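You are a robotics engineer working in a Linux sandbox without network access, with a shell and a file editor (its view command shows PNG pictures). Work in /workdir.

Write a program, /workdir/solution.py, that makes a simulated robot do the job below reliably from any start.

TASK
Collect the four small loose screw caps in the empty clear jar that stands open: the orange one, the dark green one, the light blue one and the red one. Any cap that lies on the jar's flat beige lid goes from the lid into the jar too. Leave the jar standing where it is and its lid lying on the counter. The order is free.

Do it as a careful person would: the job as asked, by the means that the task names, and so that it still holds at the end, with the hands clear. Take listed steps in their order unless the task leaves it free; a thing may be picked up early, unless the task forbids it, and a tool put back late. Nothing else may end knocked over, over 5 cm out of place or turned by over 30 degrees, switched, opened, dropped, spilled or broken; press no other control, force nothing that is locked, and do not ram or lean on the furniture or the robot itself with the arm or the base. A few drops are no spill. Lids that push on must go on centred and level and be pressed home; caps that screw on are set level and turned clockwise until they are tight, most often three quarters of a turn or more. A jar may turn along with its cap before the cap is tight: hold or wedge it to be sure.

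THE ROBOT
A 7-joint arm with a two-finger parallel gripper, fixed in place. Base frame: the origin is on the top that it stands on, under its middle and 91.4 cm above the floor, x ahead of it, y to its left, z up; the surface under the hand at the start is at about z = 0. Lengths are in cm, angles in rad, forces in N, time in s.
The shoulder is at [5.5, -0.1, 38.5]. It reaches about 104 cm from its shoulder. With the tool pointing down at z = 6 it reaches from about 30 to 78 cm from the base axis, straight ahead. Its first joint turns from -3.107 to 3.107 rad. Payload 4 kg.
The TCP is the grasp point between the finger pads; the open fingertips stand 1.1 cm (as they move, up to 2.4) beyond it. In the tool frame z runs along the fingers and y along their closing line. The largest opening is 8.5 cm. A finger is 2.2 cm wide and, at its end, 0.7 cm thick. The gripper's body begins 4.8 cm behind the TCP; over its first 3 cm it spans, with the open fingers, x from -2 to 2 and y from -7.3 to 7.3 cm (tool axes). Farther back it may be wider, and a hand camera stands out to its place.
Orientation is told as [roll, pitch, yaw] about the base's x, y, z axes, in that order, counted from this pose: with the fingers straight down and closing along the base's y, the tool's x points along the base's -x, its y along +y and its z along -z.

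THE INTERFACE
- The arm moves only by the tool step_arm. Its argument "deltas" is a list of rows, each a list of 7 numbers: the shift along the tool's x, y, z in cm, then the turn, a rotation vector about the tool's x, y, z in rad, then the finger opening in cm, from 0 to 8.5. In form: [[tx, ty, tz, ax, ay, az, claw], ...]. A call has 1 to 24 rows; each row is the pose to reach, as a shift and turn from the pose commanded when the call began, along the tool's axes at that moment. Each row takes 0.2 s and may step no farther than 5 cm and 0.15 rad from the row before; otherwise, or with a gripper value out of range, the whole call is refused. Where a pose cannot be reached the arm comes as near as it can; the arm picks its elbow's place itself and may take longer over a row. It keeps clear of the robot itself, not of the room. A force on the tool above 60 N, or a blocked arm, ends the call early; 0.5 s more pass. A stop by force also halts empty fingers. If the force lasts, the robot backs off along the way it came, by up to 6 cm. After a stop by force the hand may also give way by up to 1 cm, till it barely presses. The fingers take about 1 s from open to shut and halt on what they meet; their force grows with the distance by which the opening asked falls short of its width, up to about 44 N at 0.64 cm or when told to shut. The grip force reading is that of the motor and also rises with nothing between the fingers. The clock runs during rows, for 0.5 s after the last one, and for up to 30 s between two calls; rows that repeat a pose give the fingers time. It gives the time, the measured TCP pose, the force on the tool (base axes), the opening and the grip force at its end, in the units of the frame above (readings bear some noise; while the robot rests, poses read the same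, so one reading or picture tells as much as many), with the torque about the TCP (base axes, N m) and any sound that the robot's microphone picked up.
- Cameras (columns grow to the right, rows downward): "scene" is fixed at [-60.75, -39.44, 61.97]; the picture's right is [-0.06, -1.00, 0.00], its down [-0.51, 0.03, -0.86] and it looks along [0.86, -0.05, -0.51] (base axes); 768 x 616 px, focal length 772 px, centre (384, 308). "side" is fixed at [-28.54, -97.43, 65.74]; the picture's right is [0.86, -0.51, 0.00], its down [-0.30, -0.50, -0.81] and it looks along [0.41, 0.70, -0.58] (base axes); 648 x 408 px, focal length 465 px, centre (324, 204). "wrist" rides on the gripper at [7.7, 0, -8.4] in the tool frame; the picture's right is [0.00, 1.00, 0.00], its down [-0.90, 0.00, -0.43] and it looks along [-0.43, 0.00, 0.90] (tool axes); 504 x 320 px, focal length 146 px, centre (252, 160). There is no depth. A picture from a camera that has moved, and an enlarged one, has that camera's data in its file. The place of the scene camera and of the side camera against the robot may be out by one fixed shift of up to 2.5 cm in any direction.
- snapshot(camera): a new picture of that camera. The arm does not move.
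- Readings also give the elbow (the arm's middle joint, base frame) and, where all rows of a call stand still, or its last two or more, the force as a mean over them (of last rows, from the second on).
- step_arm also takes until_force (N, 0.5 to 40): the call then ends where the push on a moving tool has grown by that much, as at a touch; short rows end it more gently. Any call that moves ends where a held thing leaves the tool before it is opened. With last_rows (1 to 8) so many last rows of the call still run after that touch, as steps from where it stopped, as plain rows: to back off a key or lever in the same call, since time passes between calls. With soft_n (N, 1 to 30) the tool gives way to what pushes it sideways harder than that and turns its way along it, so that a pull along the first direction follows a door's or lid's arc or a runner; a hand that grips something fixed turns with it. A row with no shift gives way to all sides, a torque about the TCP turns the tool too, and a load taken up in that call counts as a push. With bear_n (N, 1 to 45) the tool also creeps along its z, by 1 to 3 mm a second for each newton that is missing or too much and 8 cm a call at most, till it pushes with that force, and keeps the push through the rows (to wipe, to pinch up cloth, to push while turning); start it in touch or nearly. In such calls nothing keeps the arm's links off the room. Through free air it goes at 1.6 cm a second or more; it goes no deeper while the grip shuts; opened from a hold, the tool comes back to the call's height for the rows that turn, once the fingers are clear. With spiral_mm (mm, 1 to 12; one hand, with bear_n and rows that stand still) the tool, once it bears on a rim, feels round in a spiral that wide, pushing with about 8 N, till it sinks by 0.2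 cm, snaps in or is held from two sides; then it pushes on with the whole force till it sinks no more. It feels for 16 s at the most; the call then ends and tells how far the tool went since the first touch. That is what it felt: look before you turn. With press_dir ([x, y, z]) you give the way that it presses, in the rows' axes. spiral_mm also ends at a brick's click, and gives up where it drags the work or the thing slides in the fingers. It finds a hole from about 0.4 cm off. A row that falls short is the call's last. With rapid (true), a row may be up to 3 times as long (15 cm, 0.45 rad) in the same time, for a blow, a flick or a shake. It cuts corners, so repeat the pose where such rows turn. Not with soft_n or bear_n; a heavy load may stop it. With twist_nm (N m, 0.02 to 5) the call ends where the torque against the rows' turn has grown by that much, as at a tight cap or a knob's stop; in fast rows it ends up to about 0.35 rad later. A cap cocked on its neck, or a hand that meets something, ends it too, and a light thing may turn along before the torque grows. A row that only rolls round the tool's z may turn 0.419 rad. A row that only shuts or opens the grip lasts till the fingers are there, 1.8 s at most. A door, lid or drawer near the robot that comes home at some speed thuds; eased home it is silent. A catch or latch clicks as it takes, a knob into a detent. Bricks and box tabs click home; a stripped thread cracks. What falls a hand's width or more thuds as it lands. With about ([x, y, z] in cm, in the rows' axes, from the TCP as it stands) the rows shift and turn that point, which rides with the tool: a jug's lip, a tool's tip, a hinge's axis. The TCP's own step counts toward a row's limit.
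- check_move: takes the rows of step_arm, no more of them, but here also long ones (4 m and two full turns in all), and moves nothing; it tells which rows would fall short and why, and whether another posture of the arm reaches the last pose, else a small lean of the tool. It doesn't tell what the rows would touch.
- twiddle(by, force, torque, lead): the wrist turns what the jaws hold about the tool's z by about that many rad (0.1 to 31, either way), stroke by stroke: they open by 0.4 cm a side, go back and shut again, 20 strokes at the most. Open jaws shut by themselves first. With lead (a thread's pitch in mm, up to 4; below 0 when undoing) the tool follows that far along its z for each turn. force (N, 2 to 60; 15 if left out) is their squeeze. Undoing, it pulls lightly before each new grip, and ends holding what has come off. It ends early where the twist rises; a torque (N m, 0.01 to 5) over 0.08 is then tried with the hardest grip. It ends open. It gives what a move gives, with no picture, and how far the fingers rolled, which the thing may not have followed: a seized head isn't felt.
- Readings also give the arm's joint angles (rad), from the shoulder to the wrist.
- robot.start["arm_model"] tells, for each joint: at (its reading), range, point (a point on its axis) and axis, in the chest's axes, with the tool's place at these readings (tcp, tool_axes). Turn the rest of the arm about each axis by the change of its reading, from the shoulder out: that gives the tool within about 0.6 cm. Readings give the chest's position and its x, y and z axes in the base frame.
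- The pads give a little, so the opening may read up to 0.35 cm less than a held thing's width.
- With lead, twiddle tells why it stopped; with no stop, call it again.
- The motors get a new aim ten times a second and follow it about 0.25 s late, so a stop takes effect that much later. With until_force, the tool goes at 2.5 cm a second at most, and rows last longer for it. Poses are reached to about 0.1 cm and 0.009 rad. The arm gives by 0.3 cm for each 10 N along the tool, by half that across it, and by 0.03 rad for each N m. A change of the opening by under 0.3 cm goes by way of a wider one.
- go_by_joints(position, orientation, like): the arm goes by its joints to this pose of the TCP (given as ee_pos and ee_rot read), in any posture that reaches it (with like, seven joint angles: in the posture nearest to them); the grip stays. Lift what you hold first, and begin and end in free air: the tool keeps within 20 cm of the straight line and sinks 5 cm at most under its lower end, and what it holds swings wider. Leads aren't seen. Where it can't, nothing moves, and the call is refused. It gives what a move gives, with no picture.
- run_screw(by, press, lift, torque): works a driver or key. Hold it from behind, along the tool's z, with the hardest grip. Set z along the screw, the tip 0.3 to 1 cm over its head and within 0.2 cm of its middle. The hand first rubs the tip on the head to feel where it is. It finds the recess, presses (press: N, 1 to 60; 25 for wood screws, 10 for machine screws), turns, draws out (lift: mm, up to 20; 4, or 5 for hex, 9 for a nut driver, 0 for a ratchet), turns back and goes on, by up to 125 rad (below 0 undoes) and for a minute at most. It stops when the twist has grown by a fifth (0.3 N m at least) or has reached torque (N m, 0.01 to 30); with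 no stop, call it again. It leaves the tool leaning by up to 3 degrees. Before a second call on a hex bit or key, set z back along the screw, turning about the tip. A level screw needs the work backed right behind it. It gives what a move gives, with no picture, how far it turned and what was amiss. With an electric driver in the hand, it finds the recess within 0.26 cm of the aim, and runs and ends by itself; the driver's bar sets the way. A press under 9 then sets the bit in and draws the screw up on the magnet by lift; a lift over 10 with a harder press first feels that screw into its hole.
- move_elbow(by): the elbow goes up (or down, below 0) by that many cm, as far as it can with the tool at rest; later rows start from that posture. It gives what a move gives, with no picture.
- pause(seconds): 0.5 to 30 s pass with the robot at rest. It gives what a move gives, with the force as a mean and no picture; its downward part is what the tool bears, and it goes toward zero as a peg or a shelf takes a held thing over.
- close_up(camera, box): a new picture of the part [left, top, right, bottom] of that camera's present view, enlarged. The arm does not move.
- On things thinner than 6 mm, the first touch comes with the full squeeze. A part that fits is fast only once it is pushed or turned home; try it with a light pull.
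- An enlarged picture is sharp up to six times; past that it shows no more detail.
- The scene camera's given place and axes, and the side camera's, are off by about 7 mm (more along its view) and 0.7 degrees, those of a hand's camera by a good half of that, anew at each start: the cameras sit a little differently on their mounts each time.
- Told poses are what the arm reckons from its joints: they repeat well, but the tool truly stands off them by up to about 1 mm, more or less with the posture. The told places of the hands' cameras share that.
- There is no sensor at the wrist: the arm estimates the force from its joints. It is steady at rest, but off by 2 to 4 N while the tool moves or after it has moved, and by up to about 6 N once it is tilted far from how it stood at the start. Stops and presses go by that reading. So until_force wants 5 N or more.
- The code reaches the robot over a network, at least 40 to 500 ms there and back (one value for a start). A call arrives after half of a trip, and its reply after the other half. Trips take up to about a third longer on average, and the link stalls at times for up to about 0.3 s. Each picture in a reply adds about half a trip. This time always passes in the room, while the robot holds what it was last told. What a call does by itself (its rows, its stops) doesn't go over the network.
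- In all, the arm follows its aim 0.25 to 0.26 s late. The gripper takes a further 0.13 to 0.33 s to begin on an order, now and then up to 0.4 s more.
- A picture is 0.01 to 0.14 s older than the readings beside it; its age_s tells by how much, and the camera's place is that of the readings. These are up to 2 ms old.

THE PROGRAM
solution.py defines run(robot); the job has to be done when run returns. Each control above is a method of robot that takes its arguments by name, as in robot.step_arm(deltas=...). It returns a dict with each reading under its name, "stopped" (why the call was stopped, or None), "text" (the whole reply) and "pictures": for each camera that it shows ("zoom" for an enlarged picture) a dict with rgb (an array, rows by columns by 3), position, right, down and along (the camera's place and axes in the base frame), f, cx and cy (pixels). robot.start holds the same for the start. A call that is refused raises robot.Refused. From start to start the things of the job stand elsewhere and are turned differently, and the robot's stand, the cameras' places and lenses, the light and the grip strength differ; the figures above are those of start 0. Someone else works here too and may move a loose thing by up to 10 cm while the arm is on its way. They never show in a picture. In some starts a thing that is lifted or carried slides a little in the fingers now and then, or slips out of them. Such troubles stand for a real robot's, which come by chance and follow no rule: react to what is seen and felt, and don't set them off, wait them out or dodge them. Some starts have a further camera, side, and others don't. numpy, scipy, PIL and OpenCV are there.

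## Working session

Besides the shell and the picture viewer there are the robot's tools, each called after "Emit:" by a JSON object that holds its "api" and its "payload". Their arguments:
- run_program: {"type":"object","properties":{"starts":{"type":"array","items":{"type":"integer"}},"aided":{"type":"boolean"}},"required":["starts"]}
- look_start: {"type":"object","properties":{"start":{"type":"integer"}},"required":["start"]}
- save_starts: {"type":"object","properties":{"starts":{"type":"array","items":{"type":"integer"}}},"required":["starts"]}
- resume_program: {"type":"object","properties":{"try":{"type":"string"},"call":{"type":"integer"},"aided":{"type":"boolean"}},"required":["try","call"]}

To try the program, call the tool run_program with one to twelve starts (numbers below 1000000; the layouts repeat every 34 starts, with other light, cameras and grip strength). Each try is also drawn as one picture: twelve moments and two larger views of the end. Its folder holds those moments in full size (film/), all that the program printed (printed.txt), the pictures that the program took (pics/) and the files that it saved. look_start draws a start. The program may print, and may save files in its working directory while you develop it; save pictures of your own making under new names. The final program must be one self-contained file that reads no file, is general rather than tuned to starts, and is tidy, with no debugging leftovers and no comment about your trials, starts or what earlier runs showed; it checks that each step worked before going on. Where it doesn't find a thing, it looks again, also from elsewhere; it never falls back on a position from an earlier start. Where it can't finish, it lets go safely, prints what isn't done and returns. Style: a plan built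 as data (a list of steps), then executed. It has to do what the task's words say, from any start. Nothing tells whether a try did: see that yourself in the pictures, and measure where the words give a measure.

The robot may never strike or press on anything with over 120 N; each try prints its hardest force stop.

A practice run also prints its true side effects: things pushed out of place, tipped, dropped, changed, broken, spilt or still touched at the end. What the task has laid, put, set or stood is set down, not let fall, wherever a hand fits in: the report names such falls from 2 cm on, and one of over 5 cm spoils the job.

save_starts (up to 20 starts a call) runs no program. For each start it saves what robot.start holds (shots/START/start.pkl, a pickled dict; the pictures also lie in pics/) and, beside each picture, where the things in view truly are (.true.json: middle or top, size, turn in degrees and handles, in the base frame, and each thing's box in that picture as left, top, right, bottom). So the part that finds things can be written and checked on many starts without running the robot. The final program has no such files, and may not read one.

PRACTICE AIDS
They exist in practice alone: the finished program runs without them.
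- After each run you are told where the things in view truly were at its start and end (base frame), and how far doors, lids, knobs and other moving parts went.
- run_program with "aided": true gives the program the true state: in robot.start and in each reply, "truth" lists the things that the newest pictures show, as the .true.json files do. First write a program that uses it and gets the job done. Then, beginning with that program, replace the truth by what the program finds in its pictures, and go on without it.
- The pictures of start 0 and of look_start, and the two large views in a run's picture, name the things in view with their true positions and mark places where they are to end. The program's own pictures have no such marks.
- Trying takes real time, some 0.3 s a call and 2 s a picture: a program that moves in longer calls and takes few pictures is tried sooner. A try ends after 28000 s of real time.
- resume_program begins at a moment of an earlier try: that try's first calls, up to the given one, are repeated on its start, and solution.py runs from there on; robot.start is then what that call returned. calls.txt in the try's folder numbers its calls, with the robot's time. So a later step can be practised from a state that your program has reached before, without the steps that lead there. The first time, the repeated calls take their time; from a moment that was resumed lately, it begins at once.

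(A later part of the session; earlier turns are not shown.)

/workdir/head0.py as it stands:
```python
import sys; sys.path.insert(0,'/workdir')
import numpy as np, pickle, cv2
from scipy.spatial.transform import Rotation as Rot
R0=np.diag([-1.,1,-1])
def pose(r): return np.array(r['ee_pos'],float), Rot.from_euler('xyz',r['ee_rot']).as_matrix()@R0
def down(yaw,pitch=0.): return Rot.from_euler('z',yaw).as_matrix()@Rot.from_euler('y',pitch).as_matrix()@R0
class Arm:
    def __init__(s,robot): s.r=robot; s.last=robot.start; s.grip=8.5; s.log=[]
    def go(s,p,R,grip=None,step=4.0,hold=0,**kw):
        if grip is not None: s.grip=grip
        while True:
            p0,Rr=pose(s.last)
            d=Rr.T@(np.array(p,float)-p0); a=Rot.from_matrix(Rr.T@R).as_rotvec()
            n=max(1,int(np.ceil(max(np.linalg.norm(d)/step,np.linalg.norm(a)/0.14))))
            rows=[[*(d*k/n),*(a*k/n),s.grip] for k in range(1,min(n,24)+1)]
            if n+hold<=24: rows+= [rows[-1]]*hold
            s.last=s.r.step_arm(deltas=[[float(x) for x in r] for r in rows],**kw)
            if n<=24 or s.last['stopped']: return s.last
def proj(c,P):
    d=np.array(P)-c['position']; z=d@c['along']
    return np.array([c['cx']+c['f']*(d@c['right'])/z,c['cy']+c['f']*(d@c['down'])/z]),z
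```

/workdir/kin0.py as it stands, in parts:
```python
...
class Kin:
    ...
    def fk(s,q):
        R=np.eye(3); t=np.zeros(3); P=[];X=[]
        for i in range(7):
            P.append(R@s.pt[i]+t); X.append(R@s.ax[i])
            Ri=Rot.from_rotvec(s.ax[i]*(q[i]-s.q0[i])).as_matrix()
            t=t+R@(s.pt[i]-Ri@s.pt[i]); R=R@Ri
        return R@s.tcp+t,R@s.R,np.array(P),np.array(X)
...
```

View /workdir/view/a.png

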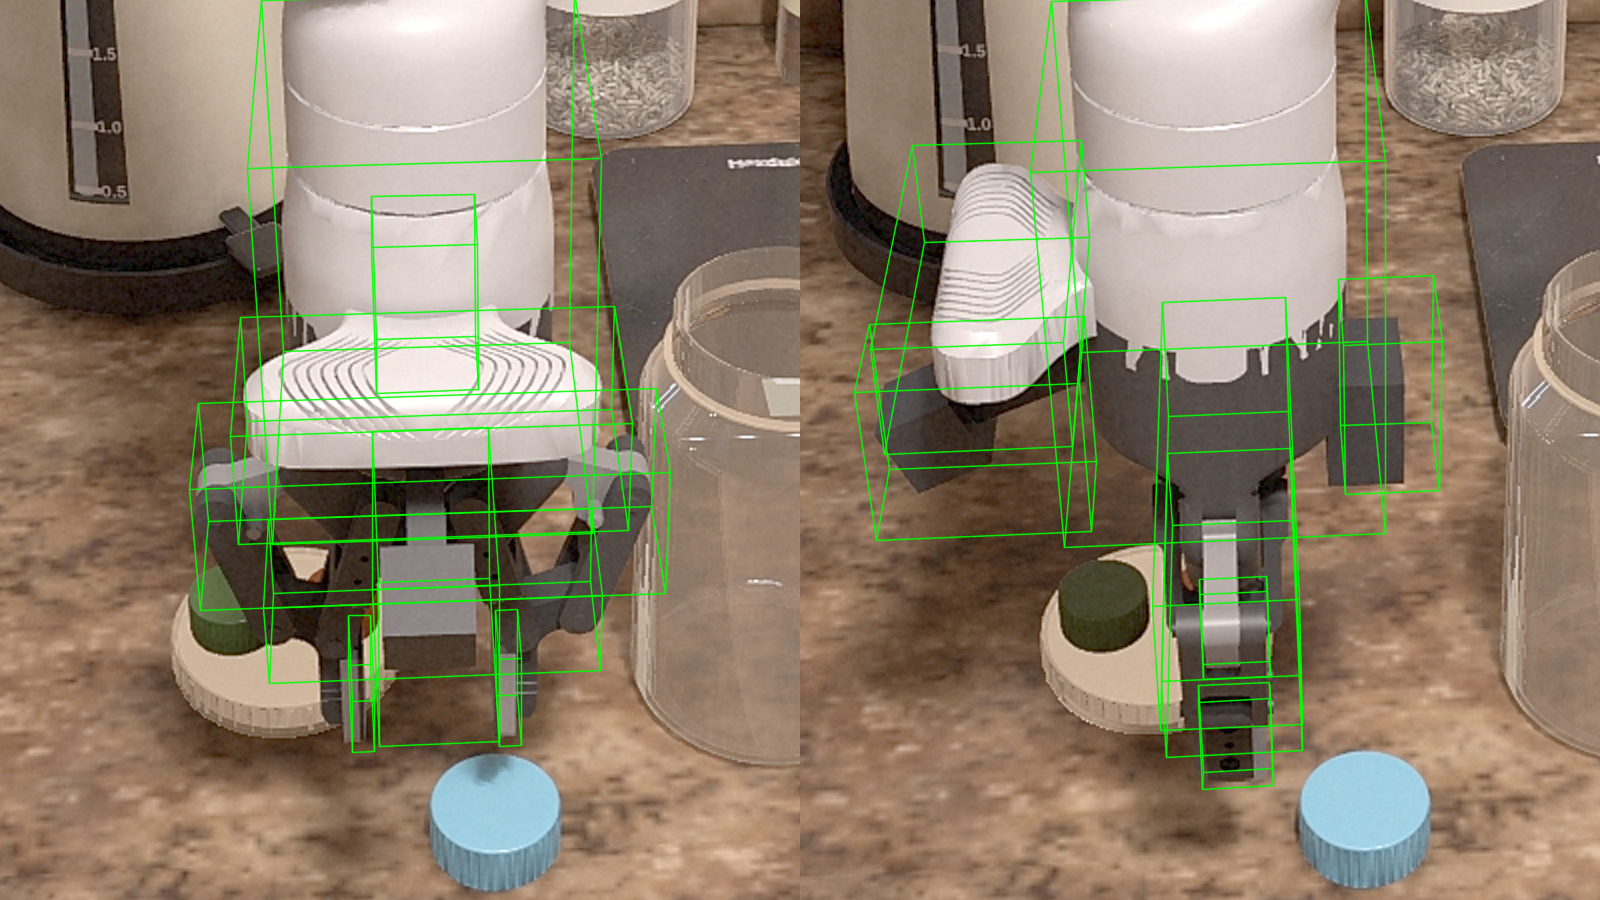

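```bash
cd /workdir; cat head0.py > solution.py; sed -n '3,$p' kin0.py >> solution.py; cat >> solution.py <<'E'
from scipy.optimize import least_squares
def ik(k,p,R,qref,ex):
    def res(q):
        pp,RR,P,X=k.fk(q)
        return np.r_[pp-p,30*Rot.from_matrix(RR@R.T).as_rotvec(),0.3*(P[3,0]-ex),0.01*(q-qref)]
    return least_squares(res,np.clip(qref,k.rng[:,0]+.01,k.rng[:,1]-.01),bounds=(k.rng[:,0],k.rng[:,1])).x
def tip(w): return 1.1+np.sqrt(5.75**2-(3.7-(8.54-w)/2)**2)-4.4
def run(robot):
    np.set_printoptions(precision=2,suppress=True,linewidth=200)
    a=Arm(robot); k=Kin(robot.start)
    def gj(p,R,ex=-3):
        q=ik(k,np.array(p,float),R,np.array(a.last['joint angles']),ex)
        a.last=r=robot.go_by_joints(position=list(map(float,p)),orientation=Rot.from_matrix(R@R0.T).as_euler('xyz').tolist(),like=q.tolist())
        return r
    known={}
    def look(tag):
        r=robot.snapshot(camera='wrist')
        for t in r['truth']:
            if 'size' not in t: continue
            d=t['size'][0]
            n={2.7:'orange',3.2:'green',4.2:'blue',3.6:'red',8.2:'lid'}.get(d) if t['name']!='clear jar' else 'jar'
            if n is None: continue
            c=np.array(t['centre'])
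            if n in known and np.linalg.norm(c-known[n]['c'])>0.3: print('  MOVED',tag,a.last['time'],n,known[n]['c'],c,t['tilt'])
            known[n]=dict(c=c,size=t['size'],z=t['foot_top_z'])
    def say(tag):
        r=a.last; print(tag,r['time'],r['ee_pos'],'F',r['force'],'open',r['opening'],r['grasp_force'],'el',r['elbow'],r['stopped'], [l for l in r['text'].split('\n') if 'sound' in l or 'hear' in l])
    gj([0,-48,34],down(0)); look('survey')
    for n,yaw in [('blue',0),('green',np.pi/2),('orange',0.2),('red',np.pi/2)]:
        R=down(yaw); t=known[n]; w=t['size'][0]
        a.go([*t['c'][:2],24],R,grip=w+2); look('above '+n); t=known[n]
        a.go([*t['c'][:2],9],R); look('near '+n); t=known[n]
        z=t['z'][0]+0.3+tip(w)
        a.go([*t['c'][:2],z],R,until_force=8); say('down '+n)
        a.go([*t['c'][:2],z],R,grip=w-1); say('grip '+n); look('grip')
        a.go([*t['c'][:2],22],R); say('lift'); look('lift')
        j=known['jar']['c']
        a.go([*j[:2],22],R); say('carry'); look('carry'); j=known['jar']['c']
        a.go([*j[:2],22],R)
        zr=15.8-1.2+tip(w)
        a.go([*j[:2],zr],R,until_force=6); say('in'); look('in')
        a.go([*j[:2],zr],R,grip=w+0.5); say('open'); print(a.last['text'][-300:] if n=='blue' else '')
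        a.go([*j[:2],24],R); say('out'); look('out')
E
```

```text
(no output)
```

Emit:
{"api": "run_program", "payload": {"starts": [0,2,9,10], "aided": true}}

```text
start 0: the program ran to its end; ended at 90 s after 70 calls; force stops 0; side effects: clear jar was pushed out of place; clear jar is still touched; picture: runs/008_start0/film.png
truly, at the start (base frame, cm): orange bottle cap middle [3.0, -37.0, 2.3], turned -90.0 degrees; clear jar middle [1.0, -52.0, 7.9], turned -90.0 degrees; lid middle [3.0, -33.2, 2.3], turned -90.0 degrees; lid middle [-6.0, -42.0, 0.9], turned -90.0 degrees; lid middle [0.0, -64.0, 1.4], turned -90.0 degrees; kettle lid middle [33.1, -28.5, 21.5], turned to -0.0 degrees (shut 0.0, open 82.0)
truly, at the end (base frame, cm): orange bottle cap middle [3.2, -50.7, 10.7], turned -46.0 degrees; clear jar middle [1.1, -51.9, 15.1], turned -90.0 degrees; lid middle [-1.8, -52.8, 9.2], turned -62.0 degrees; lid middle [1.0, -52.1, 8.5], turned -89.0 degrees; lid middle [3.1, -50.7, 11.0], turned -49.0 degrees; kitchen scale tare button middle [14.4, -62.5, 1.9], slid to -0.0 (shut 0.0, open 0.2); lid middle [3.0, -35.0, 0.7], turned -90.0 degrees; kitchen scale middle [23.0, -57.0, 0.9], turned -90.0 degrees; kettle switch middle [23.3, -33.8, 3.8], turned to 0.0 degrees (shut 0.0, open 14.0); slice of bread middle [16.9, -77.0, 1.9]; bread board middle [17.0, -77.0, 0.6], turned -90.0 degrees; kettle lid middle [33.1, -28.5, 21.5], turned to -0.0 degrees (shut 0.0, open 82.0); lid middle [41.5, -50.0, 15.4], turned -90.0 degrees; kettle middle [33.0, -31.3, 11.4], turned -90.0 degrees; jar of rice middle [41.5, -50.0, 7.9], turned -90.0 degrees
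truly, parts that move: kettle lid turns from 0 (shut) to 82 (open) degrees: -0 at the start, -0 to -0 on the way, -0 at the end; kitchen scale tare button slides from 0 (shut) to 2 (open) mm: -0 at the start, -0 to -0 on the way, -0 at the end; kettle switch turns from 0 (shut) to 14 (open) degrees: 0 at the start, 0 to 0 on the way, 0 at the end; toaster cancel button slides from 0 (shut) to 2 (open) mm: -0 at the start, -0 to -0 on the way, -0 at the end
  0.9 -52.   20. ] [  1.  -51.9  15.1] 0
open 44.2 [0.97, -52.06, 16.98] F [-0.7, 0.6, 0.8] open 3.72 0.0 el [-9.28, -28.21, 65.8] None ['heard: thud']

out 45.4 [0.91, -51.97, 24.0] F [-0.2, 0.4, 1.0] open 3.72 0.1 el [-8.9, -25.29, 68.6] None []
  MOVED out 45.4 green [  1.  -51.9  15.1] [  0.8 -52.    3. ] 0
down orange 53.9 [2.94, -37.02, 4.29] F [0.4, 1.0, 0.7] open 4.73 0.1 el [0.18, -31.32, 66.1] None []
grip orange 55.3 [2.98, -36.99, 4.23] F [1.1, 2.0, 0.7] open 2.6 34.9 el [0.48, -31.4, 65.99] None []
lift 57.5 [3.06, -37.01, 22.03] F [-0.5, 0.5, -0.7] open 2.6 43.4 el [-1.8, -16.59, 76.41] None []
  MOVED lift 57.5 orange [  3.  -36.9   2.3] [  3.1 -36.9  20.1] 0
carry 59.5 [1.01, -52.03, 21.9] F [0.3, 1.4, -0.6] open 2.6 43.0 el [-3.6, -26.2, 70.01] None []
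  MOVED carry 59.5 orange [  3.1 -36.9  20.1] [  1.  -51.9  20. ] 0
in 63.6 [1.03, -52.04, 17.05] F [-0.4, 1.4, 0.5] open 2.6 43.2 el [-3.29, -28.3, 68.21] None []
  MOVED in 63.6 orange [  1.  -51.9  20. ] [  1.  -52.   15.1] 0
open 65.4 [1.01, -51.95, 16.93] F [0.9, 0.1, 0.5] open 3.2 0.0 el [-3.59, -28.4, 68.1] None ['heard: thud']

out 66.6 [0.95, -52.06, 24.06] F [0.1, 0.2, -1.1] open 3.2 0.1 el [-3.2, -25.19, 70.91] None []
  MOVED out 66.6 orange [  1.  -52.   15.1] [  1.  -51.9   4.6] 0
down red 75.5 [-0.0, -63.95, 2.64] F [-0.5, 0.7, 2.0] open 5.59 0.0 el [-7.3, -38.21, 50.2] None []
grip red 77.2 [-0.03, -64.1, 2.75] F [-1.1, 1.0, 3.3] open 3.52 34.9 el [-7.2, -38.28, 49.9] None []
lift 80.1 [0.02, -63.9, 21.83] F [1.2, 0.6, -0.2] open 3.52 43.3 el [-6.69, -33.9, 59.91] None []
  MOVED lift 80.1 red [  0.  -64.    1.4] [  0.1 -63.9  20.5] 0
carry 82.6 [1.02, -52.08, 22.08] F [0.6, 0.8, 1.0] open 3.52 43.2 el [-9.02, -26.19, 67.91] None []
  MOVED carry 82.6 red [  0.1 -63.9  20.5] [  1.1 -52.   20.7] 0
in 87.0 [1.04, -51.98, 16.9] F [-1.5, 0.1, 1.3] open 3.52 43.6 el [-9.1, -28.19, 65.8] None []
  MOVED in 87.0 red [  1.1 -52.   20.7] [  1.  -52.   15.6] 0
open 88.8 [0.93, -52.06, 16.88] F [-1.8, -0.2, 1.6] open 4.05 0.0 el [-9.08, -28.3, 65.81] None ['heard: thud']

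out 90.0 [1.06, -51.93, 24.06] F [0.4, 0.9, 1.3] open 4.05 0.1 el [-8.8, -25.31, 68.61] None []
  MOVED out 90.0 orange [  1.  -51.9   4.6] [  3.2 -50.7  10.7] 110
  MOVED out 90.0 jar [  1.  -52.    7.9] [  1.1 -51.9  15.1] 1
  MOVED out 90.0 green [  0.8 -52.    3. ] [ -1.9 -52.8   9.2] 90
  MOVED out 90.0 blue [  1.  -52.1   1.3] [  1.  -52.1   8.5] 1
  MOVED out 90.0 red [  1.  -52.   15.6] [  3.1 -50.7  11. ] 109

start 2: the program ran to its end; ended at 74 s after 70 calls; force stops 0; side effects: clear jar tipped; clear jar was pushed out of place; picture: runs/008_start2/film.png
truly, at the start (base frame, cm): orange bottle cap middle [3.0, -37.0, 2.3], turned -90.0 degrees; clear jar middle [1.0, -52.0, 7.9], turned -90.0 degrees; lid middle [3.0, -33.2, 2.3], turned -90.0 degrees; lid middle [-6.0, -42.0, 0.9], turned -90.0 degrees; lid middle [0.0, -64.0, 1.4], turned -90.0 degrees; kettle lid middle [33.0, -28.6, 21.5], turned to -0.0 degrees (shut 0.0, open 82.0)
truly, at the end (base frame, cm): orange bottle cap middle [-18.5, -39.7, 1.1], turned -50.0 degrees; clear jar middle [-7.8, -36.7, 4.7], turned -147.0 degrees; lid middle [-6.9, -36.8, 10.1], turned -76.0 degrees; lid middle [-5.0, -39.9, 1.8], turned -81.0 degrees; lid middle [-18.5, -39.4, 1.4], turned -56.0 degrees; lid middle [3.0, -35.0, 0.7], turned -90.0 degrees; kettle switch middle [23.3, -33.8, 3.8], turned to 0.0 degrees (shut 0.0, open 14.0); kitchen scale tare button middle [14.4, -62.5, 1.9], slid to -0.0 (shut 0.0, open 0.2); kettle lid middle [33.0, -28.6, 21.5], turned to -0.0 degrees (shut 0.0, open 82.0); kitchen scale middle [23.0, -57.0, 0.9], turned -90.0 degrees; kettle middle [33.0, -31.4, 11.4], turned -90.0 degrees
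truly, parts that move: kettle lid turns from 0 (shut) to 82 (open) degrees: -0 at the start, -0 to -0 on the way, -0 at the end; kitchen scale tare button slides from 0 (shut) to 2 (open) mm: -0 at the start, -0 to -0 on the way, -0 at the end; kettle switch turns from 0 (shut) to 14 (open) degrees: 0 at the start, 0 to 0 on the way, 0 at the end; toaster browning dial turns from 0 (shut) to 250 (open) degrees: 100 at the start, 100 to 100 on the way, 100 at the end; plate drawer slides from 0 (shut) to 450 (open) mm: 0 at the start, 0 to 0 on the way, 0 at the end
1.6 green [  3.1 -33.3  20.2] [ -7.9 -36.9  20.1] 0
in 35.1 [-7.8, -36.62, 16.91] F [-0.5, -2.4, -1.2] open 3.12 19.7 el [-13.61, -17.01, 71.7] None []
  MOVED in 35.1 green [ -7.9 -36.9  20.1] [ -7.8 -36.7  15. ] 0
open 36.5 [-7.78, -36.74, 17.02] F [-0.7, -1.3, -0.1] open 3.77 0.1 el [-13.6, -16.91, 71.7] None []

out 37.5 [-7.82, -36.72, 23.98] F [-0.1, -0.9, -0.1] open 3.77 0.1 el [-11.7, -12.3, 74.59] None []
  MOVED out 37.5 green [ -7.8 -36.7  15. ] [ -7.  -36.8  10.1] 0
down orange 44.4 [2.98, -36.96, 4.3] F [-0.1, 0.7, 0.7] open 4.72 0.1 el [-0.1, -31.2, 66.01] None []
grip orange 45.9 [3.0, -37.03, 4.19] F [-0.7, 2.0, 0.6] open 2.6 18.4 el [0.4, -31.39, 65.91] None []
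lift 47.8 [3.04, -36.83, 22.02] F [-0.4, 0.0, 0.3] open 2.6 22.4 el [-1.72, -16.3, 76.49] None []
  MOVED lift 47.8 orange [  3.  -37.    2.3] [  3.  -36.8  20.1] 1
carry 49.1 [-7.83, -36.7, 21.91] F [-0.4, -1.5, -0.3] open 2.6 22.6 el [-6.8, -15.09, 75.59] None []
  MOVED carry 49.1 orange [  3.  -36.8  20.1] [ -7.9 -36.7  20. ] 0
in 52.5 [-7.79, -36.69, 17.0] F [-2.5, -0.4, -2.4] open 2.6 22.8 el [-7.8, -18.49, 73.71] None []
  MOVED in 52.5 orange [ -7.9 -36.7  20. ] [ -7.8 -36.7  15.1] 0
open 54.0 [-7.79, -36.69, 17.01] F [1.0, 0.0, -2.1] open 3.23 0.2 el [-8.11, -18.5, 73.5] None []

out 55.0 [-7.87, -36.71, 24.05] F [-1.4, 0.0, -1.9] open 3.23 0.0 el [-6.09, -13.62, 76.4] None []
  MOVED out 55.0 orange [ -7.8 -36.7  15.1] [ -7.8 -36.7  11.7] 0
down red 62.8 [-0.05, -64.01, 2.59] F [-0.5, -1.7, -0.8] open 5.64 0.0 el [-7.41, -38.19, 49.99] None []
grip red 64.1 [0.07, -64.02, 2.63] F [0.1, -1.0, 0.4] open 3.51 18.4 el [-7.29, -38.19, 50.0] None []
lift 65.8 [-0.08, -63.98, 22.03] F [-0.1, -0.2, -2.2] open 3.51 22.6 el [-6.71, -34.0, 59.69] None []
  MOVED lift 65.8 red [  0.1 -64.    1.4] [ -0.1 -64.   20.8] 0
carry 68.1 [-7.81, -36.72, 22.01] F [-1.1, 0.0, -2.2] open 3.51 22.7 el [-13.0, -13.39, 73.61] None []
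  MOVED carry 68.1 red [ -0.1 -64.   20.8] [ -7.8 -36.7  20.8] 1
in 71.6 [-7.84, -36.68, 16.89] F [-0.6, 0.6, -1.9] open 3.51 22.6 el [-13.6, -17.11, 71.51] None []
  MOVED in 71.6 red [ -7.8 -36.7  20.8] [ -7.8 -36.7  15.7] 0
open 73.1 [-7.79, -36.73, 16.99] F [-0.2, -0.1, -0.8] open 4.12 0.1 el [-14.2, -16.81, 71.39] None ['heard: thud']

out 74.1 [-7.77, -36.66, 23.96] F [-1.2, -0.6, -3.1] open 4.12 0.2 el [-12.18, -12.3, 74.4] None []
  MOVED out 74.1 orange [ -7.8 -36.7  11.7] [-18.5 -39.7   1.1] 180
  MOVED out 74.1 red [ -7.8 -36.7  15.7] [-18.5 -39.4   1.4] 180

start 9: the program ran to its end; ended at 87 s after 70 calls; force stops 0; side effects: none; picture: runs/008_start9/film.png
truly, at the start (base frame, cm): orange bottle cap middle [3.0, -37.0, 2.3], turned -90.0 degrees; clear jar middle [1.0, -52.0, 7.9], turned -90.0 degrees; lid middle [3.0, -33.2, 2.3], turned -90.0 degrees; lid middle [-6.0, -42.0, 0.9], turned -90.0 degrees; lid middle [0.0, -64.0, 1.4], turned -90.0 degrees; kettle lid middle [33.0, -28.6, 21.5], turned to -0.0 degrees (shut 0.0, open 82.0); lid middle [3.0, -35.0, 0.8], turned -90.0 degrees; kitchen scale tare button middle [14.4, -62.5, 1.9], slid to -0.0 (shut 0.0, open 0.2); kettle switch middle [23.3, -33.8, 3.8], turned to 0.0 degrees (shut 0.0, open 14.0); kitchen scale middle [23.0, -57.0, 0.9], turned -90.0 degrees; lid middle [41.5, -50.0, 15.4], turned -90.0 degrees
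truly, at the end (base frame, cm): orange bottle cap middle [-0.6, -47.8, 2.5], turned -120.0 degrees; clear jar middle [1.2, -49.8, 7.9], turned -84.0 degrees; lid middle [-0.6, -47.9, 1.2], turned -149.0 degrees; lid middle [3.2, -50.7, 1.3], turned -62.0 degrees; lid middle [-0.7, -51.0, 2.2], turned 1.0 degrees; lid middle [3.0, -35.0, 0.7], turned -90.0 degrees; kitchen scale tare button middle [14.4, -62.5, 1.9], slid to -0.0 (shut 0.0, open 0.2); kitchen scale middle [23.0, -57.0, 0.9], turned -90.0 degrees; kettle switch middle [23.3, -33.8, 3.8], turned to 0.0 degrees (shut 0.0, open 14.0); slice of bread middle [16.9, -77.0, 1.9]; kettle lid middle [33.0, -28.6, 21.5], turned to -0.0 degrees (shut 0.0, open 82.0); bread board middle [17.0, -77.0, 0.6], turned -90.0 degrees; kettle middle [33.0, -31.4, 11.4], turned -90.0 degrees; lid middle [41.5, -50.0, 15.4], turned -90.0 degrees; jar of rice middle [41.5, -50.0, 7.9], turned -90.0 degrees
truly, parts that move: kettle lid turns from 0 (shut) to 82 (open) degrees: -0 at the start, -0 to -0 on the way, -0 at the end; kitchen scale tare button slides from 0 (shut) to 2 (open) mm: -0 at the start, -0 to -0 on the way, -0 at the end; kettle switch turns from 0 (shut) to 14 (open) degrees: 0 at the start, 0 to 0 on the way, 0 at the end; toaster cancel button slides from 0 (shut) to 2 (open) mm: -0 at the start, -0 to -0 on the way, -0 at the end; toaster browning dial turns from 0 (shut) to 250 (open) degrees: 100 at the start, 100 to 100 on the way, 100 at the end
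27.01, 67.0] None []
  MOVED in 40.7 green [  1.1 -50.   20.1] [  1.  -49.9  15.1] 0
open 42.5 [1.0, -49.94, 16.95] F [0.1, -0.9, 1.2] open 3.77 0.1 el [-8.8, -27.2, 67.0] None ['heard: thud']

out 43.6 [0.96, -49.99, 24.04] F [1.4, 0.9, 0.3] open 3.77 0.1 el [-8.9, -24.0, 69.71] None []
  MOVED out 43.6 green [  1.  -49.9  15.1] [ -0.6 -48.8   1.2] 180
down orange 51.8 [2.94, -36.91, 4.21] F [0.9, -0.7, 1.6] open 4.73 0.1 el [0.29, -31.39, 66.01] None []
grip orange 53.2 [3.09, -37.04, 4.17] F [0.6, -0.3, -0.2] open 2.61 19.3 el [0.91, -31.39, 66.0] None []
lift 55.5 [2.91, -36.97, 22.08] F [-0.4, -0.9, 0.4] open 2.61 23.7 el [-1.71, -16.4, 76.49] None []
  MOVED lift 55.5 orange [  3.  -37.    2.3] [  2.8 -37.   20.2] 0
carry 57.5 [1.01, -49.99, 21.96] F [-0.5, -0.5, 0.8] open 2.61 23.8 el [-3.19, -24.8, 71.18] None []
  MOVED carry 57.5 orange [  2.8 -37.   20.2] [  0.9 -50.   20.1] 0
in 61.7 [1.0, -50.03, 17.07] F [-0.2, -0.7, 2.8] open 2.61 23.6 el [-3.21, -27.21, 69.19] None []
  MOVED in 61.7 orange [  0.9 -50.   20.1] [  0.9 -50.   15.2] 0
open 63.6 [0.99, -50.04, 16.97] F [1.1, -1.0, 0.8] open 3.25 0.0 el [-3.22, -27.32, 69.19] None ['heard: thud']

out 64.9 [0.99, -49.94, 24.08] F [0.9, -0.9, 1.1] open 3.25 0.2 el [-3.2, -23.8, 72.0] None []
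  MOVED out 64.9 orange [  0.9 -50.   15.2] [ -0.7 -48.7   2.6] 43
down red 73.6 [0.01, -63.93, 2.59] F [-0.7, 0.6, 2.3] open 5.63 0.1 el [-7.19, -38.2, 50.2] None []
grip red 75.1 [-0.01, -63.94, 2.56] F [0.0, -0.6, 1.6] open 3.51 19.2 el [-7.41, -38.19, 50.0] None []
lift 77.2 [0.15, -64.04, 22.03] F [-0.1, -0.4, 1.5] open 3.51 23.5 el [-6.01, -34.21, 59.79] None []
  MOVED lift 77.2 red [  0.  -64.    1.4] [  0.1 -64.2  20.9] 0
carry 79.2 [0.86, -50.05, 21.94] F [0.4, -0.5, 1.1] open 3.51 23.0 el [-8.71, -24.89, 69.09] None []
  MOVED carry 79.2 red [  0.1 -64.2  20.9] [  0.8 -50.1  20.8] 1
in 83.3 [0.95, -50.1, 16.82] F [0.7, -0.4, 2.5] open 3.51 23.7 el [-9.2, -27.2, 66.8] None []
  MOVED in 83.3 red [  0.8 -50.1  20.8] [  0.9 -50.2  15.7] 0
open 85.1 [1.02, -49.97, 17.0] F [-0.4, -1.0, 1.5] open 4.03 0.0 el [-8.92, -27.1, 67.11] None ['heard: thud']

out 86.4 [1.01, -49.98, 23.99] F [0.4, -0.4, 0.8] open 4.12 0.0 el [-8.7, -23.89, 69.89] None []
  MOVED out 86.4 orange [ -0.7 -48.7   2.6] [ -0.6 -47.8   2.5] 40
  MOVED out 86.4 green [ -0.7 -48.8   1.2] [ -0.6 -47.9   1.2] 180
  MOVED out 86.4 blue [  2.8 -51.1   1.3] [  3.2 -50.7   1.3] 0
  MOVED out 86.4 red [  0.9 -50.2  15.7] [ -0.7 -51.    2.2] 90

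start 10: the program ran to its end; ended at 70 s after 70 calls; force stops 6, the hardest at 92 N; side effects: dish soap/cap on the floor; clear jar was pushed out of place; clear jar is still touched; picture: runs/008_start10/film.png
truly, at the start (base frame, cm): orange bottle cap middle [3.0, -37.0, 2.3], turned -90.0 degrees; clear jar middle [1.0, -52.0, 7.9], turned -90.0 degrees; lid middle [3.0, -33.2, 2.3], turned -90.0 degrees; lid middle [-6.0, -42.0, 0.9], turned -90.0 degrees; lid middle [0.0, -64.0, 1.4], turned -90.0 degrees; kettle lid middle [33.0, -28.6, 21.5], turned to -0.0 degrees (shut 0.0, open 82.0); lid middle [3.0, -35.0, 0.8], turned -90.0 degrees; kettle switch middle [23.3, -33.8, 3.8], turned to 0.0 degrees (shut 0.0, open 14.0); kitchen scale tare button middle [14.4, -62.5, 1.9], slid to -0.0 (shut 0.0, open 0.2); kitchen scale middle [23.0, -57.0, 0.9], turned -90.0 degrees; lid middle [41.5, -50.0, 15.4], turned -90.0 degrees; kettle middle [33.0, -31.4, 11.4], turned -90.0 degrees
truly, at the end (base frame, cm): orange bottle cap middle [3.0, -37.0, 2.3], turned -90.0 degrees; clear jar middle [-1.7, -45.8, 15.0], turned -45.0 degrees; lid middle [3.0, -33.2, 2.3], turned -90.0 degrees; lid middle [-64.7, 112.0, -89.3], turned -93.0 degrees; lid middle [-1.7, -45.7, 8.9], turned -90.0 degrees; lid middle [3.0, -35.0, 0.7], turned -90.0 degrees; kitchen scale tare button middle [14.4, -62.5, 1.9], slid to -0.0 (shut 0.0, open 0.2); kettle switch middle [23.3, -33.8, 3.8], turned to 0.0 degrees (shut 0.0, open 14.0); kitchen scale middle [23.0, -57.0, 0.9], turned -90.0 degrees; kettle lid middle [33.0, -28.6, 21.5], turned to -0.0 degrees (shut 0.0, open 82.0); kettle middle [33.0, -31.4, 11.4], turned -90.0 degrees;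 slice of bread middle [16.9, -77.0, 1.9]; bread board middle [17.0, -77.0, 0.6], turned -90.0 degrees; lid middle [41.5, -50.0, 15.4], turned -90.0 degrees
truly, parts that move: kettle lid turns from 0 (shut) to 82 (open) degrees: -0 at the start, -0 to -0 on the way, -0 at the end; kettle switch turns from 0 (shut) to 14 (open) degrees: 0 at the start, 0 to 0 on the way, 0 at the end; kitchen scale tare button slides from 0 (shut) to 2 (open) mm: -0 at the start, -0 to -0 on the way, -0 at the end
0.6, -2.2] open 4.21 41.6 el [0.0, -16.48, 76.7] None []
  MOVED lift 43.6 jar [  3.2 -37.1  11. ] [  3.2 -36.8  12.7] 1
  MOVED lift 43.6 blue [  3.1 -37.4  18.5] [  3.  -36.8  20.2] 0
carry 44.7 [3.19, -36.75, 22.0] F [-0.3, 0.3, -2.3] open 4.21 41.5 el [-0.1, -16.39, 76.81] None []
in 47.6 [3.48, -36.61, 20.24] F [-1.6, 0.1, -1.2] open 4.21 41.9 el [0.2, -17.8, 76.19] stopped in row 2: the force on the tool changed by as much as was asked; the commanded pose now lies on the row's line, as far along as the tool got []
  MOVED in 47.6 jar [  3.4 -36.6  12.8] [  3.6 -36.5  11. ] 1
  MOVED in 47.6 blue [  3.2 -36.7  20.3] [  3.4 -36.6  18.5] 0
open 48.9 [3.47, -36.98, 20.23] F [-0.7, 0.6, 1.1] open 4.21 41.1 el [0.39, -18.29, 76.0] stopped in row 1: the force on the tool passed its limit at 74 N (the readings are from after the stop); the commanded pose is now the measured one []

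out 49.8 [3.38, -36.55, 24.0] F [0.4, -1.5, -2.2] open 4.21 41.2 el [0.9, -14.73, 77.6] None []
  MOVED out 49.8 jar [  3.6 -36.5  11. ] [  3.5 -36.4  14.8] 1
  MOVED out 49.8 blue [  3.4 -36.6  18.5] [  3.4 -36.5  22.3] 0
  MOVED above red 52.7 jar [  3.5 -36.4  14.8] [ -1.6 -45.8   7.9] 0
  MOVED above red 52.7 blue [  3.4 -36.5  22.3] [-66.6 -21.2 -88.8] 129
  MOVED near red 54.5 blue [-66.6 -21.2 -88.8] [-67.6  28.8 -89.3] 90
down red 58.0 [-0.01, -64.03, 2.59] F [-1.9, 0.2, 0.5] open 5.64 0.1 el [-5.69, -38.51, 51.0] None []
grip red 59.4 [-0.01, -64.0, 2.62] F [-1.7, 0.3, 0.5] open 3.51 31.4 el [-5.72, -38.38, 50.98] None []
  MOVED grip 59.4 blue [-67.6  28.8 -89.3] [-65.1 103.9 -89.3] 90
lift 61.3 [-0.14, -63.98, 22.05] F [-0.1, -1.3, -0.7] open 3.51 41.4 el [-5.2, -34.0, 60.61] None []
  MOVED lift 61.3 blue [-65.1 103.9 -89.3] [-64.8 111.9 -89.3] 90
  MOVED lift 61.3 red [ -0.1 -63.9   1.4] [ -0.2 -64.   20.8] 0
carry 63.2 [-1.61, -45.84, 21.94] F [-1.3, -3.2, 0.5] open 3.51 41.4 el [-8.28, -21.51, 71.68] None []
  MOVED carry 63.2 red [ -0.2 -64.   20.8] [ -1.6 -45.8  20.7] 0
in 67.0 [-1.62, -45.75, 16.86] F [-0.3, -1.2, -2.3] open 3.51 41.1 el [-8.89, -24.1, 69.6] None []
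  MOVED in 67.0 red [ -1.6 -45.8  20.7] [ -1.6 -45.7  15.7] 0
open 68.6 [-1.57, -45.84, 16.96] F [-0.4, -0.9, -3.4] open 4.05 0.1 el [-9.09, -24.21, 69.39] None ['heard: thud']

out 69.6 [-1.58, -45.78, 23.96] F [-0.4, -1.6, -2.1] open 4.05 0.1 el [-8.01, -20.49, 72.5] None []
  MOVED out 69.6 jar [ -1.6 -45.8   7.9] [ -1.7 -45.8  15. ] 0
  MOVED out 69.6 red [ -1.6 -45.7  15.7] [ -1.7 -45.7   8.9] 0
```

```bash
cd /workdir; for s in 0 2 9 10; do echo == $s; grep -E "^(in|open|out|down|grip)|MOVED.*(jar|above|near)" runs/008_start$s/printed.txt | cut -c1-170 | head -22; done
```

```text
== 0
down blue 10.4 [-6.01, -42.06, 2.58] F [-0.8, 0.6, -0.3] open 6.24 0.0 el [-7.41, -31.4, 63.08] None []
grip blue 11.9 [-6.0, -41.92, 2.46] F [-0.2, 0.2, 0.7] open 4.2 38.4 el [-7.3, -31.49, 62.99] None []
in 20.5 [0.99, -51.97, 17.51] F [0.7, 0.2, 3.3] open 4.2 37.6 el [-2.5, -28.2, 68.58] stopped in row 2: the force on the tool changed by as much as was asked; the command
open 22.4 [1.0, -52.21, 17.45] F [0.9, 0.6, 11.7] open 4.67 0.0 el [-2.4, -28.21, 68.58] None ['heard: thud']
out 23.6 [0.97, -51.78, 23.38] F [0.0, 0.5, 0.6] open 4.67 0.0 el [-2.19, -25.41, 70.99] None []
down green 32.4 [3.01, -33.24, 4.2] F [-1.0, 0.7, -0.1] open 5.2 0.1 el [0.41, -31.02, 66.41] None []
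grip green 33.8 [3.04, -33.22, 4.1] F [-0.4, -0.3, -0.1] open 3.13 35.8 el [-0.19, -31.01, 66.21] None []
in 42.4 [1.03, -51.93, 16.9] F [-1.2, 0.3, 0.2] open 3.13 36.7 el [-8.98, -28.21, 65.81] None []
open 44.2 [0.97, -52.06, 16.98] F [-0.7, 0.6, 0.8] open 3.72 0.0 el [-9.28, -28.21, 65.8] None ['heard: thud']
out 45.4 [0.91, -51.97, 24.0] F [-0.2, 0.4, 1.0] open 3.72 0.1 el [-8.9, -25.29, 68.6] None []
down orange 53.9 [2.94, -37.02, 4.29] F [0.4, 1.0, 0.7] open 4.73 0.1 el [0.18, -31.32, 66.1] None []
grip orange 55.3 [2.98, -36.99, 4.23] F [1.1, 2.0, 0.7] open 2.6 34.9 el [0.48, -31.4, 65.99] None []
in 63.6 [1.03, -52.04, 17.05] F [-0.4, 1.4, 0.5] open 2.6 43.2 el [-3.29, -28.3, 68.21] None []
open 65.4 [1.01, -51.95, 16.93] F [0.9, 0.1, 0.5] open 3.2 0.0 el [-3.59, -28.4, 68.1] None ['heard: thud']
out 66.6 [0.95, -52.06, 24.06] F [0.1, 0.2, -1.1] open 3.2 0.1 el [-3.2, -25.19, 70.91] None []
down red 75.5 [-0.0, -63.95, 2.64] F [-0.5, 0.7, 2.0] open 5.59 0.0 el [-7.3, -38.21, 50.2] None []
grip red 77.2 [-0.03, -64.1, 2.75] F [-1.1, 1.0, 3.3] open 3.52 34.9 el [-7.2, -38.28, 49.9] None []
in 87.0 [1.04, -51.98, 16.9] F [-1.5, 0.1, 1.3] open 3.52 43.6 el [-9.1, -28.19, 65.8] None []
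open 88.8 [0.93, -52.06, 16.88] F [-1.8, -0.2, 1.6] open 4.05 0.0 el [-9.08, -28.3, 65.81] None ['heard: thud']
out 90.0 [1.06, -51.93, 24.06] F [0.4, 0.9, 1.3] open 4.05 0.1 el [-8.8, -25.31, 68.61] None []
  MOVED out 90.0 jar [  1.  -52.    7.9] [  1.1 -51.9  15.1] 1
== 2
down blue 8.4 [-6.0, -41.9, 2.55] F [-1.4, 0.6, 0.0] open 6.24 0.1 el [-7.21, -31.4, 63.09] None []
grip blue 9.7 [-6.05, -42.07, 2.56] F [-1.3, -1.0, -0.1] open 4.2 20.4 el [-6.81, -31.59, 63.09] None []
in 16.8 [1.02, -52.03, 17.24] F [-0.6, -0.6, -0.2] open 4.2 20.0 el [-2.48, -28.32, 68.49] stopped in row 2: the force on the tool changed by as much as was asked; the co
open 18.2 [1.02, -52.0, 17.19] F [0.0, 0.2, 5.3] open 4.61 0.0 el [-2.41, -28.29, 68.51] None []
opening: 4.61
out 19.2 [1.02, -51.91, 23.6] F [0.6, -1.4, -1.7] open 4.61 0.0 el [-1.71, -25.39, 71.1] None []
  MOVED out 19.2 jar [  1.  -52.    7.9] [  1.  -51.8  14.3] 0
  MOVED above green 22.3 jar [  1.  -51.8  14.3] [ -8.  -36.9   4.7] 90
  MOVED above green 22.3 blue [  1.1 -51.9  22. ] [ -5.1 -39.9   1.8] 18
down green 26.5 [2.98, -33.25, 4.19] F [1.3, 1.1, -1.0] open 5.19 0.0 el [-1.0, -30.79, 66.2] None []
grip green 27.8 [3.02, -33.11, 4.16] F [-1.5, -0.3, -2.1] open 3.12 19.1 el [0.2, -31.01, 66.39] None []
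in 35.1 [-7.8, -36.62, 16.91] F [-0.5, -2.4, -1.2] open 3.12 19.7 el [-13.61, -17.01, 71.7] None []
open 36.5 [-7.78, -36.74, 17.02] F [-0.7, -1.3, -0.1] open 3.77 0.1 el [-13.6, -16.91, 71.7] None []
out 37.5 [-7.82, -36.72, 23.98] F [-0.1, -0.9, -0.1] open 3.77 0.1 el [-11.7, -12.3, 74.59] None []
down orange 44.4 [2.98, -36.96, 4.3] F [-0.1, 0.7, 0.7] open 4.72 0.1 el [-0.1, -31.2, 66.01] None []
grip orange 45.9 [3.0, -37.03, 4.19] F [-0.7, 2.0, 0.6] open 2.6 18.4 el [0.4, -31.39, 65.91] None []
in 52.5 [-7.79, -36.69, 17.0] F [-2.5, -0.4, -2.4] open 2.6 22.8 el [-7.8, -18.49, 73.71] None []
open 54.0 [-7.79, -36.69, 17.01] F [1.0, 0.0, -2.1] open 3.23 0.2 el [-8.11, -18.5, 73.5] None []
out 55.0 [-7.87, -36.71, 24.05] F [-1.4, 0.0, -1.9] open 3.23 0.0 el [-6.09, -13.62, 76.4] None []
down red 62.8 [-0.05, -64.01, 2.59] F [-0.5, -1.7, -0.8] open 5.64 0.0 el [-7.41, -38.19, 49.99] None []
grip red 64.1 [0.07, -64.02, 2.63] F [0.1, -1.0, 0.4] open 3.51 18.4 el [-7.29, -38.19, 50.0] None []
in 71.6 [-7.84, -36.68, 16.89] F [-0.6, 0.6, -1.9] open 3.51 22.6 el [-13.6, -17.11, 71.51] None []
== 9
down blue 9.5 [-5.97, -42.0, 2.54] F [1.4, -0.4, 0.9] open 6.23 0.1 el [-7.29, -31.39, 63.12] None []
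grip blue 10.9 [-5.96, -42.02, 2.57] F [-0.4, 1.2, 2.7] open 4.21 21.1 el [-7.2, -31.52, 63.11] None []
in 19.5 [0.91, -52.01, 17.27] F [0.3, -1.3, 1.7] open 4.21 20.6 el [-2.79, -28.2, 68.39] stopped in row 2: the force on the tool changed by as much as was asked; the comm
open 21.3 [0.94, -52.09, 17.22] F [0.1, 0.9, 7.2] open 4.61 0.0 el [-2.79, -28.2, 68.39] None []
opening: 4.61
out 22.4 [1.04, -51.91, 23.67] F [0.7, 0.2, -1.5] open 4.61 0.1 el [-1.89, -25.3, 71.12] None []
  MOVED out 22.4 jar [  1.  -52.    7.9] [  1.1 -51.8  14.3] 0
  MOVED above green 25.9 jar [  1.1 -51.8  14.3] [  1.  -50.    7.9] 0
  MOVED above green 25.9 blue [  1.  -51.9  22.1] [  2.8 -51.1   1.3] 0
down green 30.8 [2.99, -33.28, 4.16] F [0.0, 0.9, 2.1] open 5.19 0.0 el [-0.49, -30.91, 66.3] None []
grip green 32.3 [2.97, -33.17, 4.19] F [-0.8, -2.1, 0.7] open 3.13 19.9 el [0.01, -30.9, 66.41] None []
in 40.7 [1.0, -49.99, 16.99] F [-0.7, -0.6, 1.1] open 3.13 20.1 el [-9.21, -27.01, 67.0] None []
open 42.5 [1.0, -49.94, 16.95] F [0.1, -0.9, 1.2] open 3.77 0.1 el [-8.8, -27.2, 67.0] None ['heard: thud']
out 43.6 [0.96, -49.99, 24.04] F [1.4, 0.9, 0.3] open 3.77 0.1 el [-8.9, -24.0, 69.71] None []
down orange 51.8 [2.94, -36.91, 4.21] F [0.9, -0.7, 1.6] open 4.73 0.1 el [0.29, -31.39, 66.01] None []
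grip orange 53.2 [3.09, -37.04, 4.17] F [0.6, -0.3, -0.2] open 2.61 19.3 el [0.91, -31.39, 66.0] None []
in 61.7 [1.0, -50.03, 17.07] F [-0.2, -0.7, 2.8] open 2.61 23.6 el [-3.21, -27.21, 69.19] None []
open 63.6 [0.99, -50.04, 16.97] F [1.1, -1.0, 0.8] open 3.25 0.0 el [-3.22, -27.32, 69.19] None ['heard: thud']
out 64.9 [0.99, -49.94, 24.08] F [0.9, -0.9, 1.1] open 3.25 0.2 el [-3.2, -23.8, 72.0] None []
down red 73.6 [0.01, -63.93, 2.59] F [-0.7, 0.6, 2.3] open 5.63 0.1 el [-7.19, -38.2, 50.2] None []
grip red 75.1 [-0.01, -63.94, 2.56] F [0.0, -0.6, 1.6] open 3.51 19.2 el [-7.41, -38.19, 50.0] None []
in 83.3 [0.95, -50.1, 16.82] F [0.7, -0.4, 2.5] open 3.51 23.7 el [-9.2, -27.2, 66.8] None []
== 10
down blue 9.1 [-5.96, -42.0, 2.59] F [1.3, -0.9, -1.6] open 6.24 0.0 el [-7.5, -31.29, 63.09] None []
grip blue 10.4 [-5.97, -42.01, 2.58] F [1.6, -0.7, -1.3] open 4.21 36.0 el [-7.5, -31.29, 63.09] None []
in 18.3 [1.01, -52.05, 17.22] F [-1.5, -0.7, 0.3] open 4.21 36.4 el [-2.71, -28.29, 68.39] stopped in row 2: the force on the tool changed by as much as was asked; the co
open 19.9 [0.99, -52.06, 17.18] F [-0.5, -1.5, 6.0] open 4.59 0.0 el [-2.71, -28.29, 68.39] None []
opening: 4.59
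out 21.0 [1.07, -51.87, 23.59] F [0.2, -1.3, -3.8] open 4.59 0.0 el [-1.7, -25.4, 71.2] None []
  MOVED out 21.0 jar [  1.  -52.    7.9] [  1.  -51.8  14.3] 0
  MOVED above green 24.3 jar [  1.  -51.8  14.3] [  2.8 -33.3  14.9] 1
  MOVED above green 24.3 blue [  1.  -51.8  22. ] [  2.9 -33.1  22.6] 0
  MOVED near green 25.7 jar [  2.8 -33.3  14.9] [  2.6 -33.9  11. ] 0
  MOVED near green 25.7 blue [  2.9 -33.1  22.6] [  2.6 -33.9  18.9] 3
down green 27.1 [2.86, -34.0, 20.27] F [0.2, 0.6, 4.4] open 5.24 0.0 el [-6.4, -16.01, 75.41] stopped in row 1: the force on the tool changed by as much as was asked; the
grip green 28.3 [2.88, -34.19, 20.4] F [-1.3, 1.6, 7.6] open 4.21 16.8 el [-5.9, -15.69, 75.6] stopped in row 2: the force on the tool passed its limit at 69 N (the readi
in 33.4 [2.62, -33.86, 20.3] F [-0.9, -0.9, -0.3] open 4.21 40.6 el [-6.18, -15.8, 75.51] stopped in row 1: the force on the tool changed by as much as was asked; the com
open 34.7 [2.65, -34.21, 20.25] F [0.8, 0.0, 1.3] open 4.21 24.2 el [-5.6, -16.1, 75.58] stopped in row 1: the force on the tool passed its limit at 88 N (the readings ar
out 35.6 [2.57, -33.88, 24.01] F [1.9, -1.5, -2.1] open 4.21 24.1 el [-5.5, -12.9, 76.91] None []
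  MOVED out 35.6 jar [  2.6 -33.9  11. ] [  2.7 -33.6  14.8] 1
  MOVED above orange 38.5 jar [  2.7 -33.6  14.8] [  3.2 -37.   14.7] 1
  MOVED above orange 38.5 blue [  2.6 -33.8  22.3] [  3.  -36.9  22.2] 0
  MOVED near orange 40.0 jar [  3.2 -37.   14.7] [  3.2 -37.   11. ] 1
  MOVED near orange 40.0 blue [  3.  -36.9  22.2] [  3.1 -37.1  18.6] 1
down orange 41.3 [3.16, -37.12, 20.21] F [-0.6, 0.8, 1.6] open 4.51 0.0 el [-0.4, -18.4, 75.8] stopped in row 1: the force on the tool changed by as much as was asked; th
```

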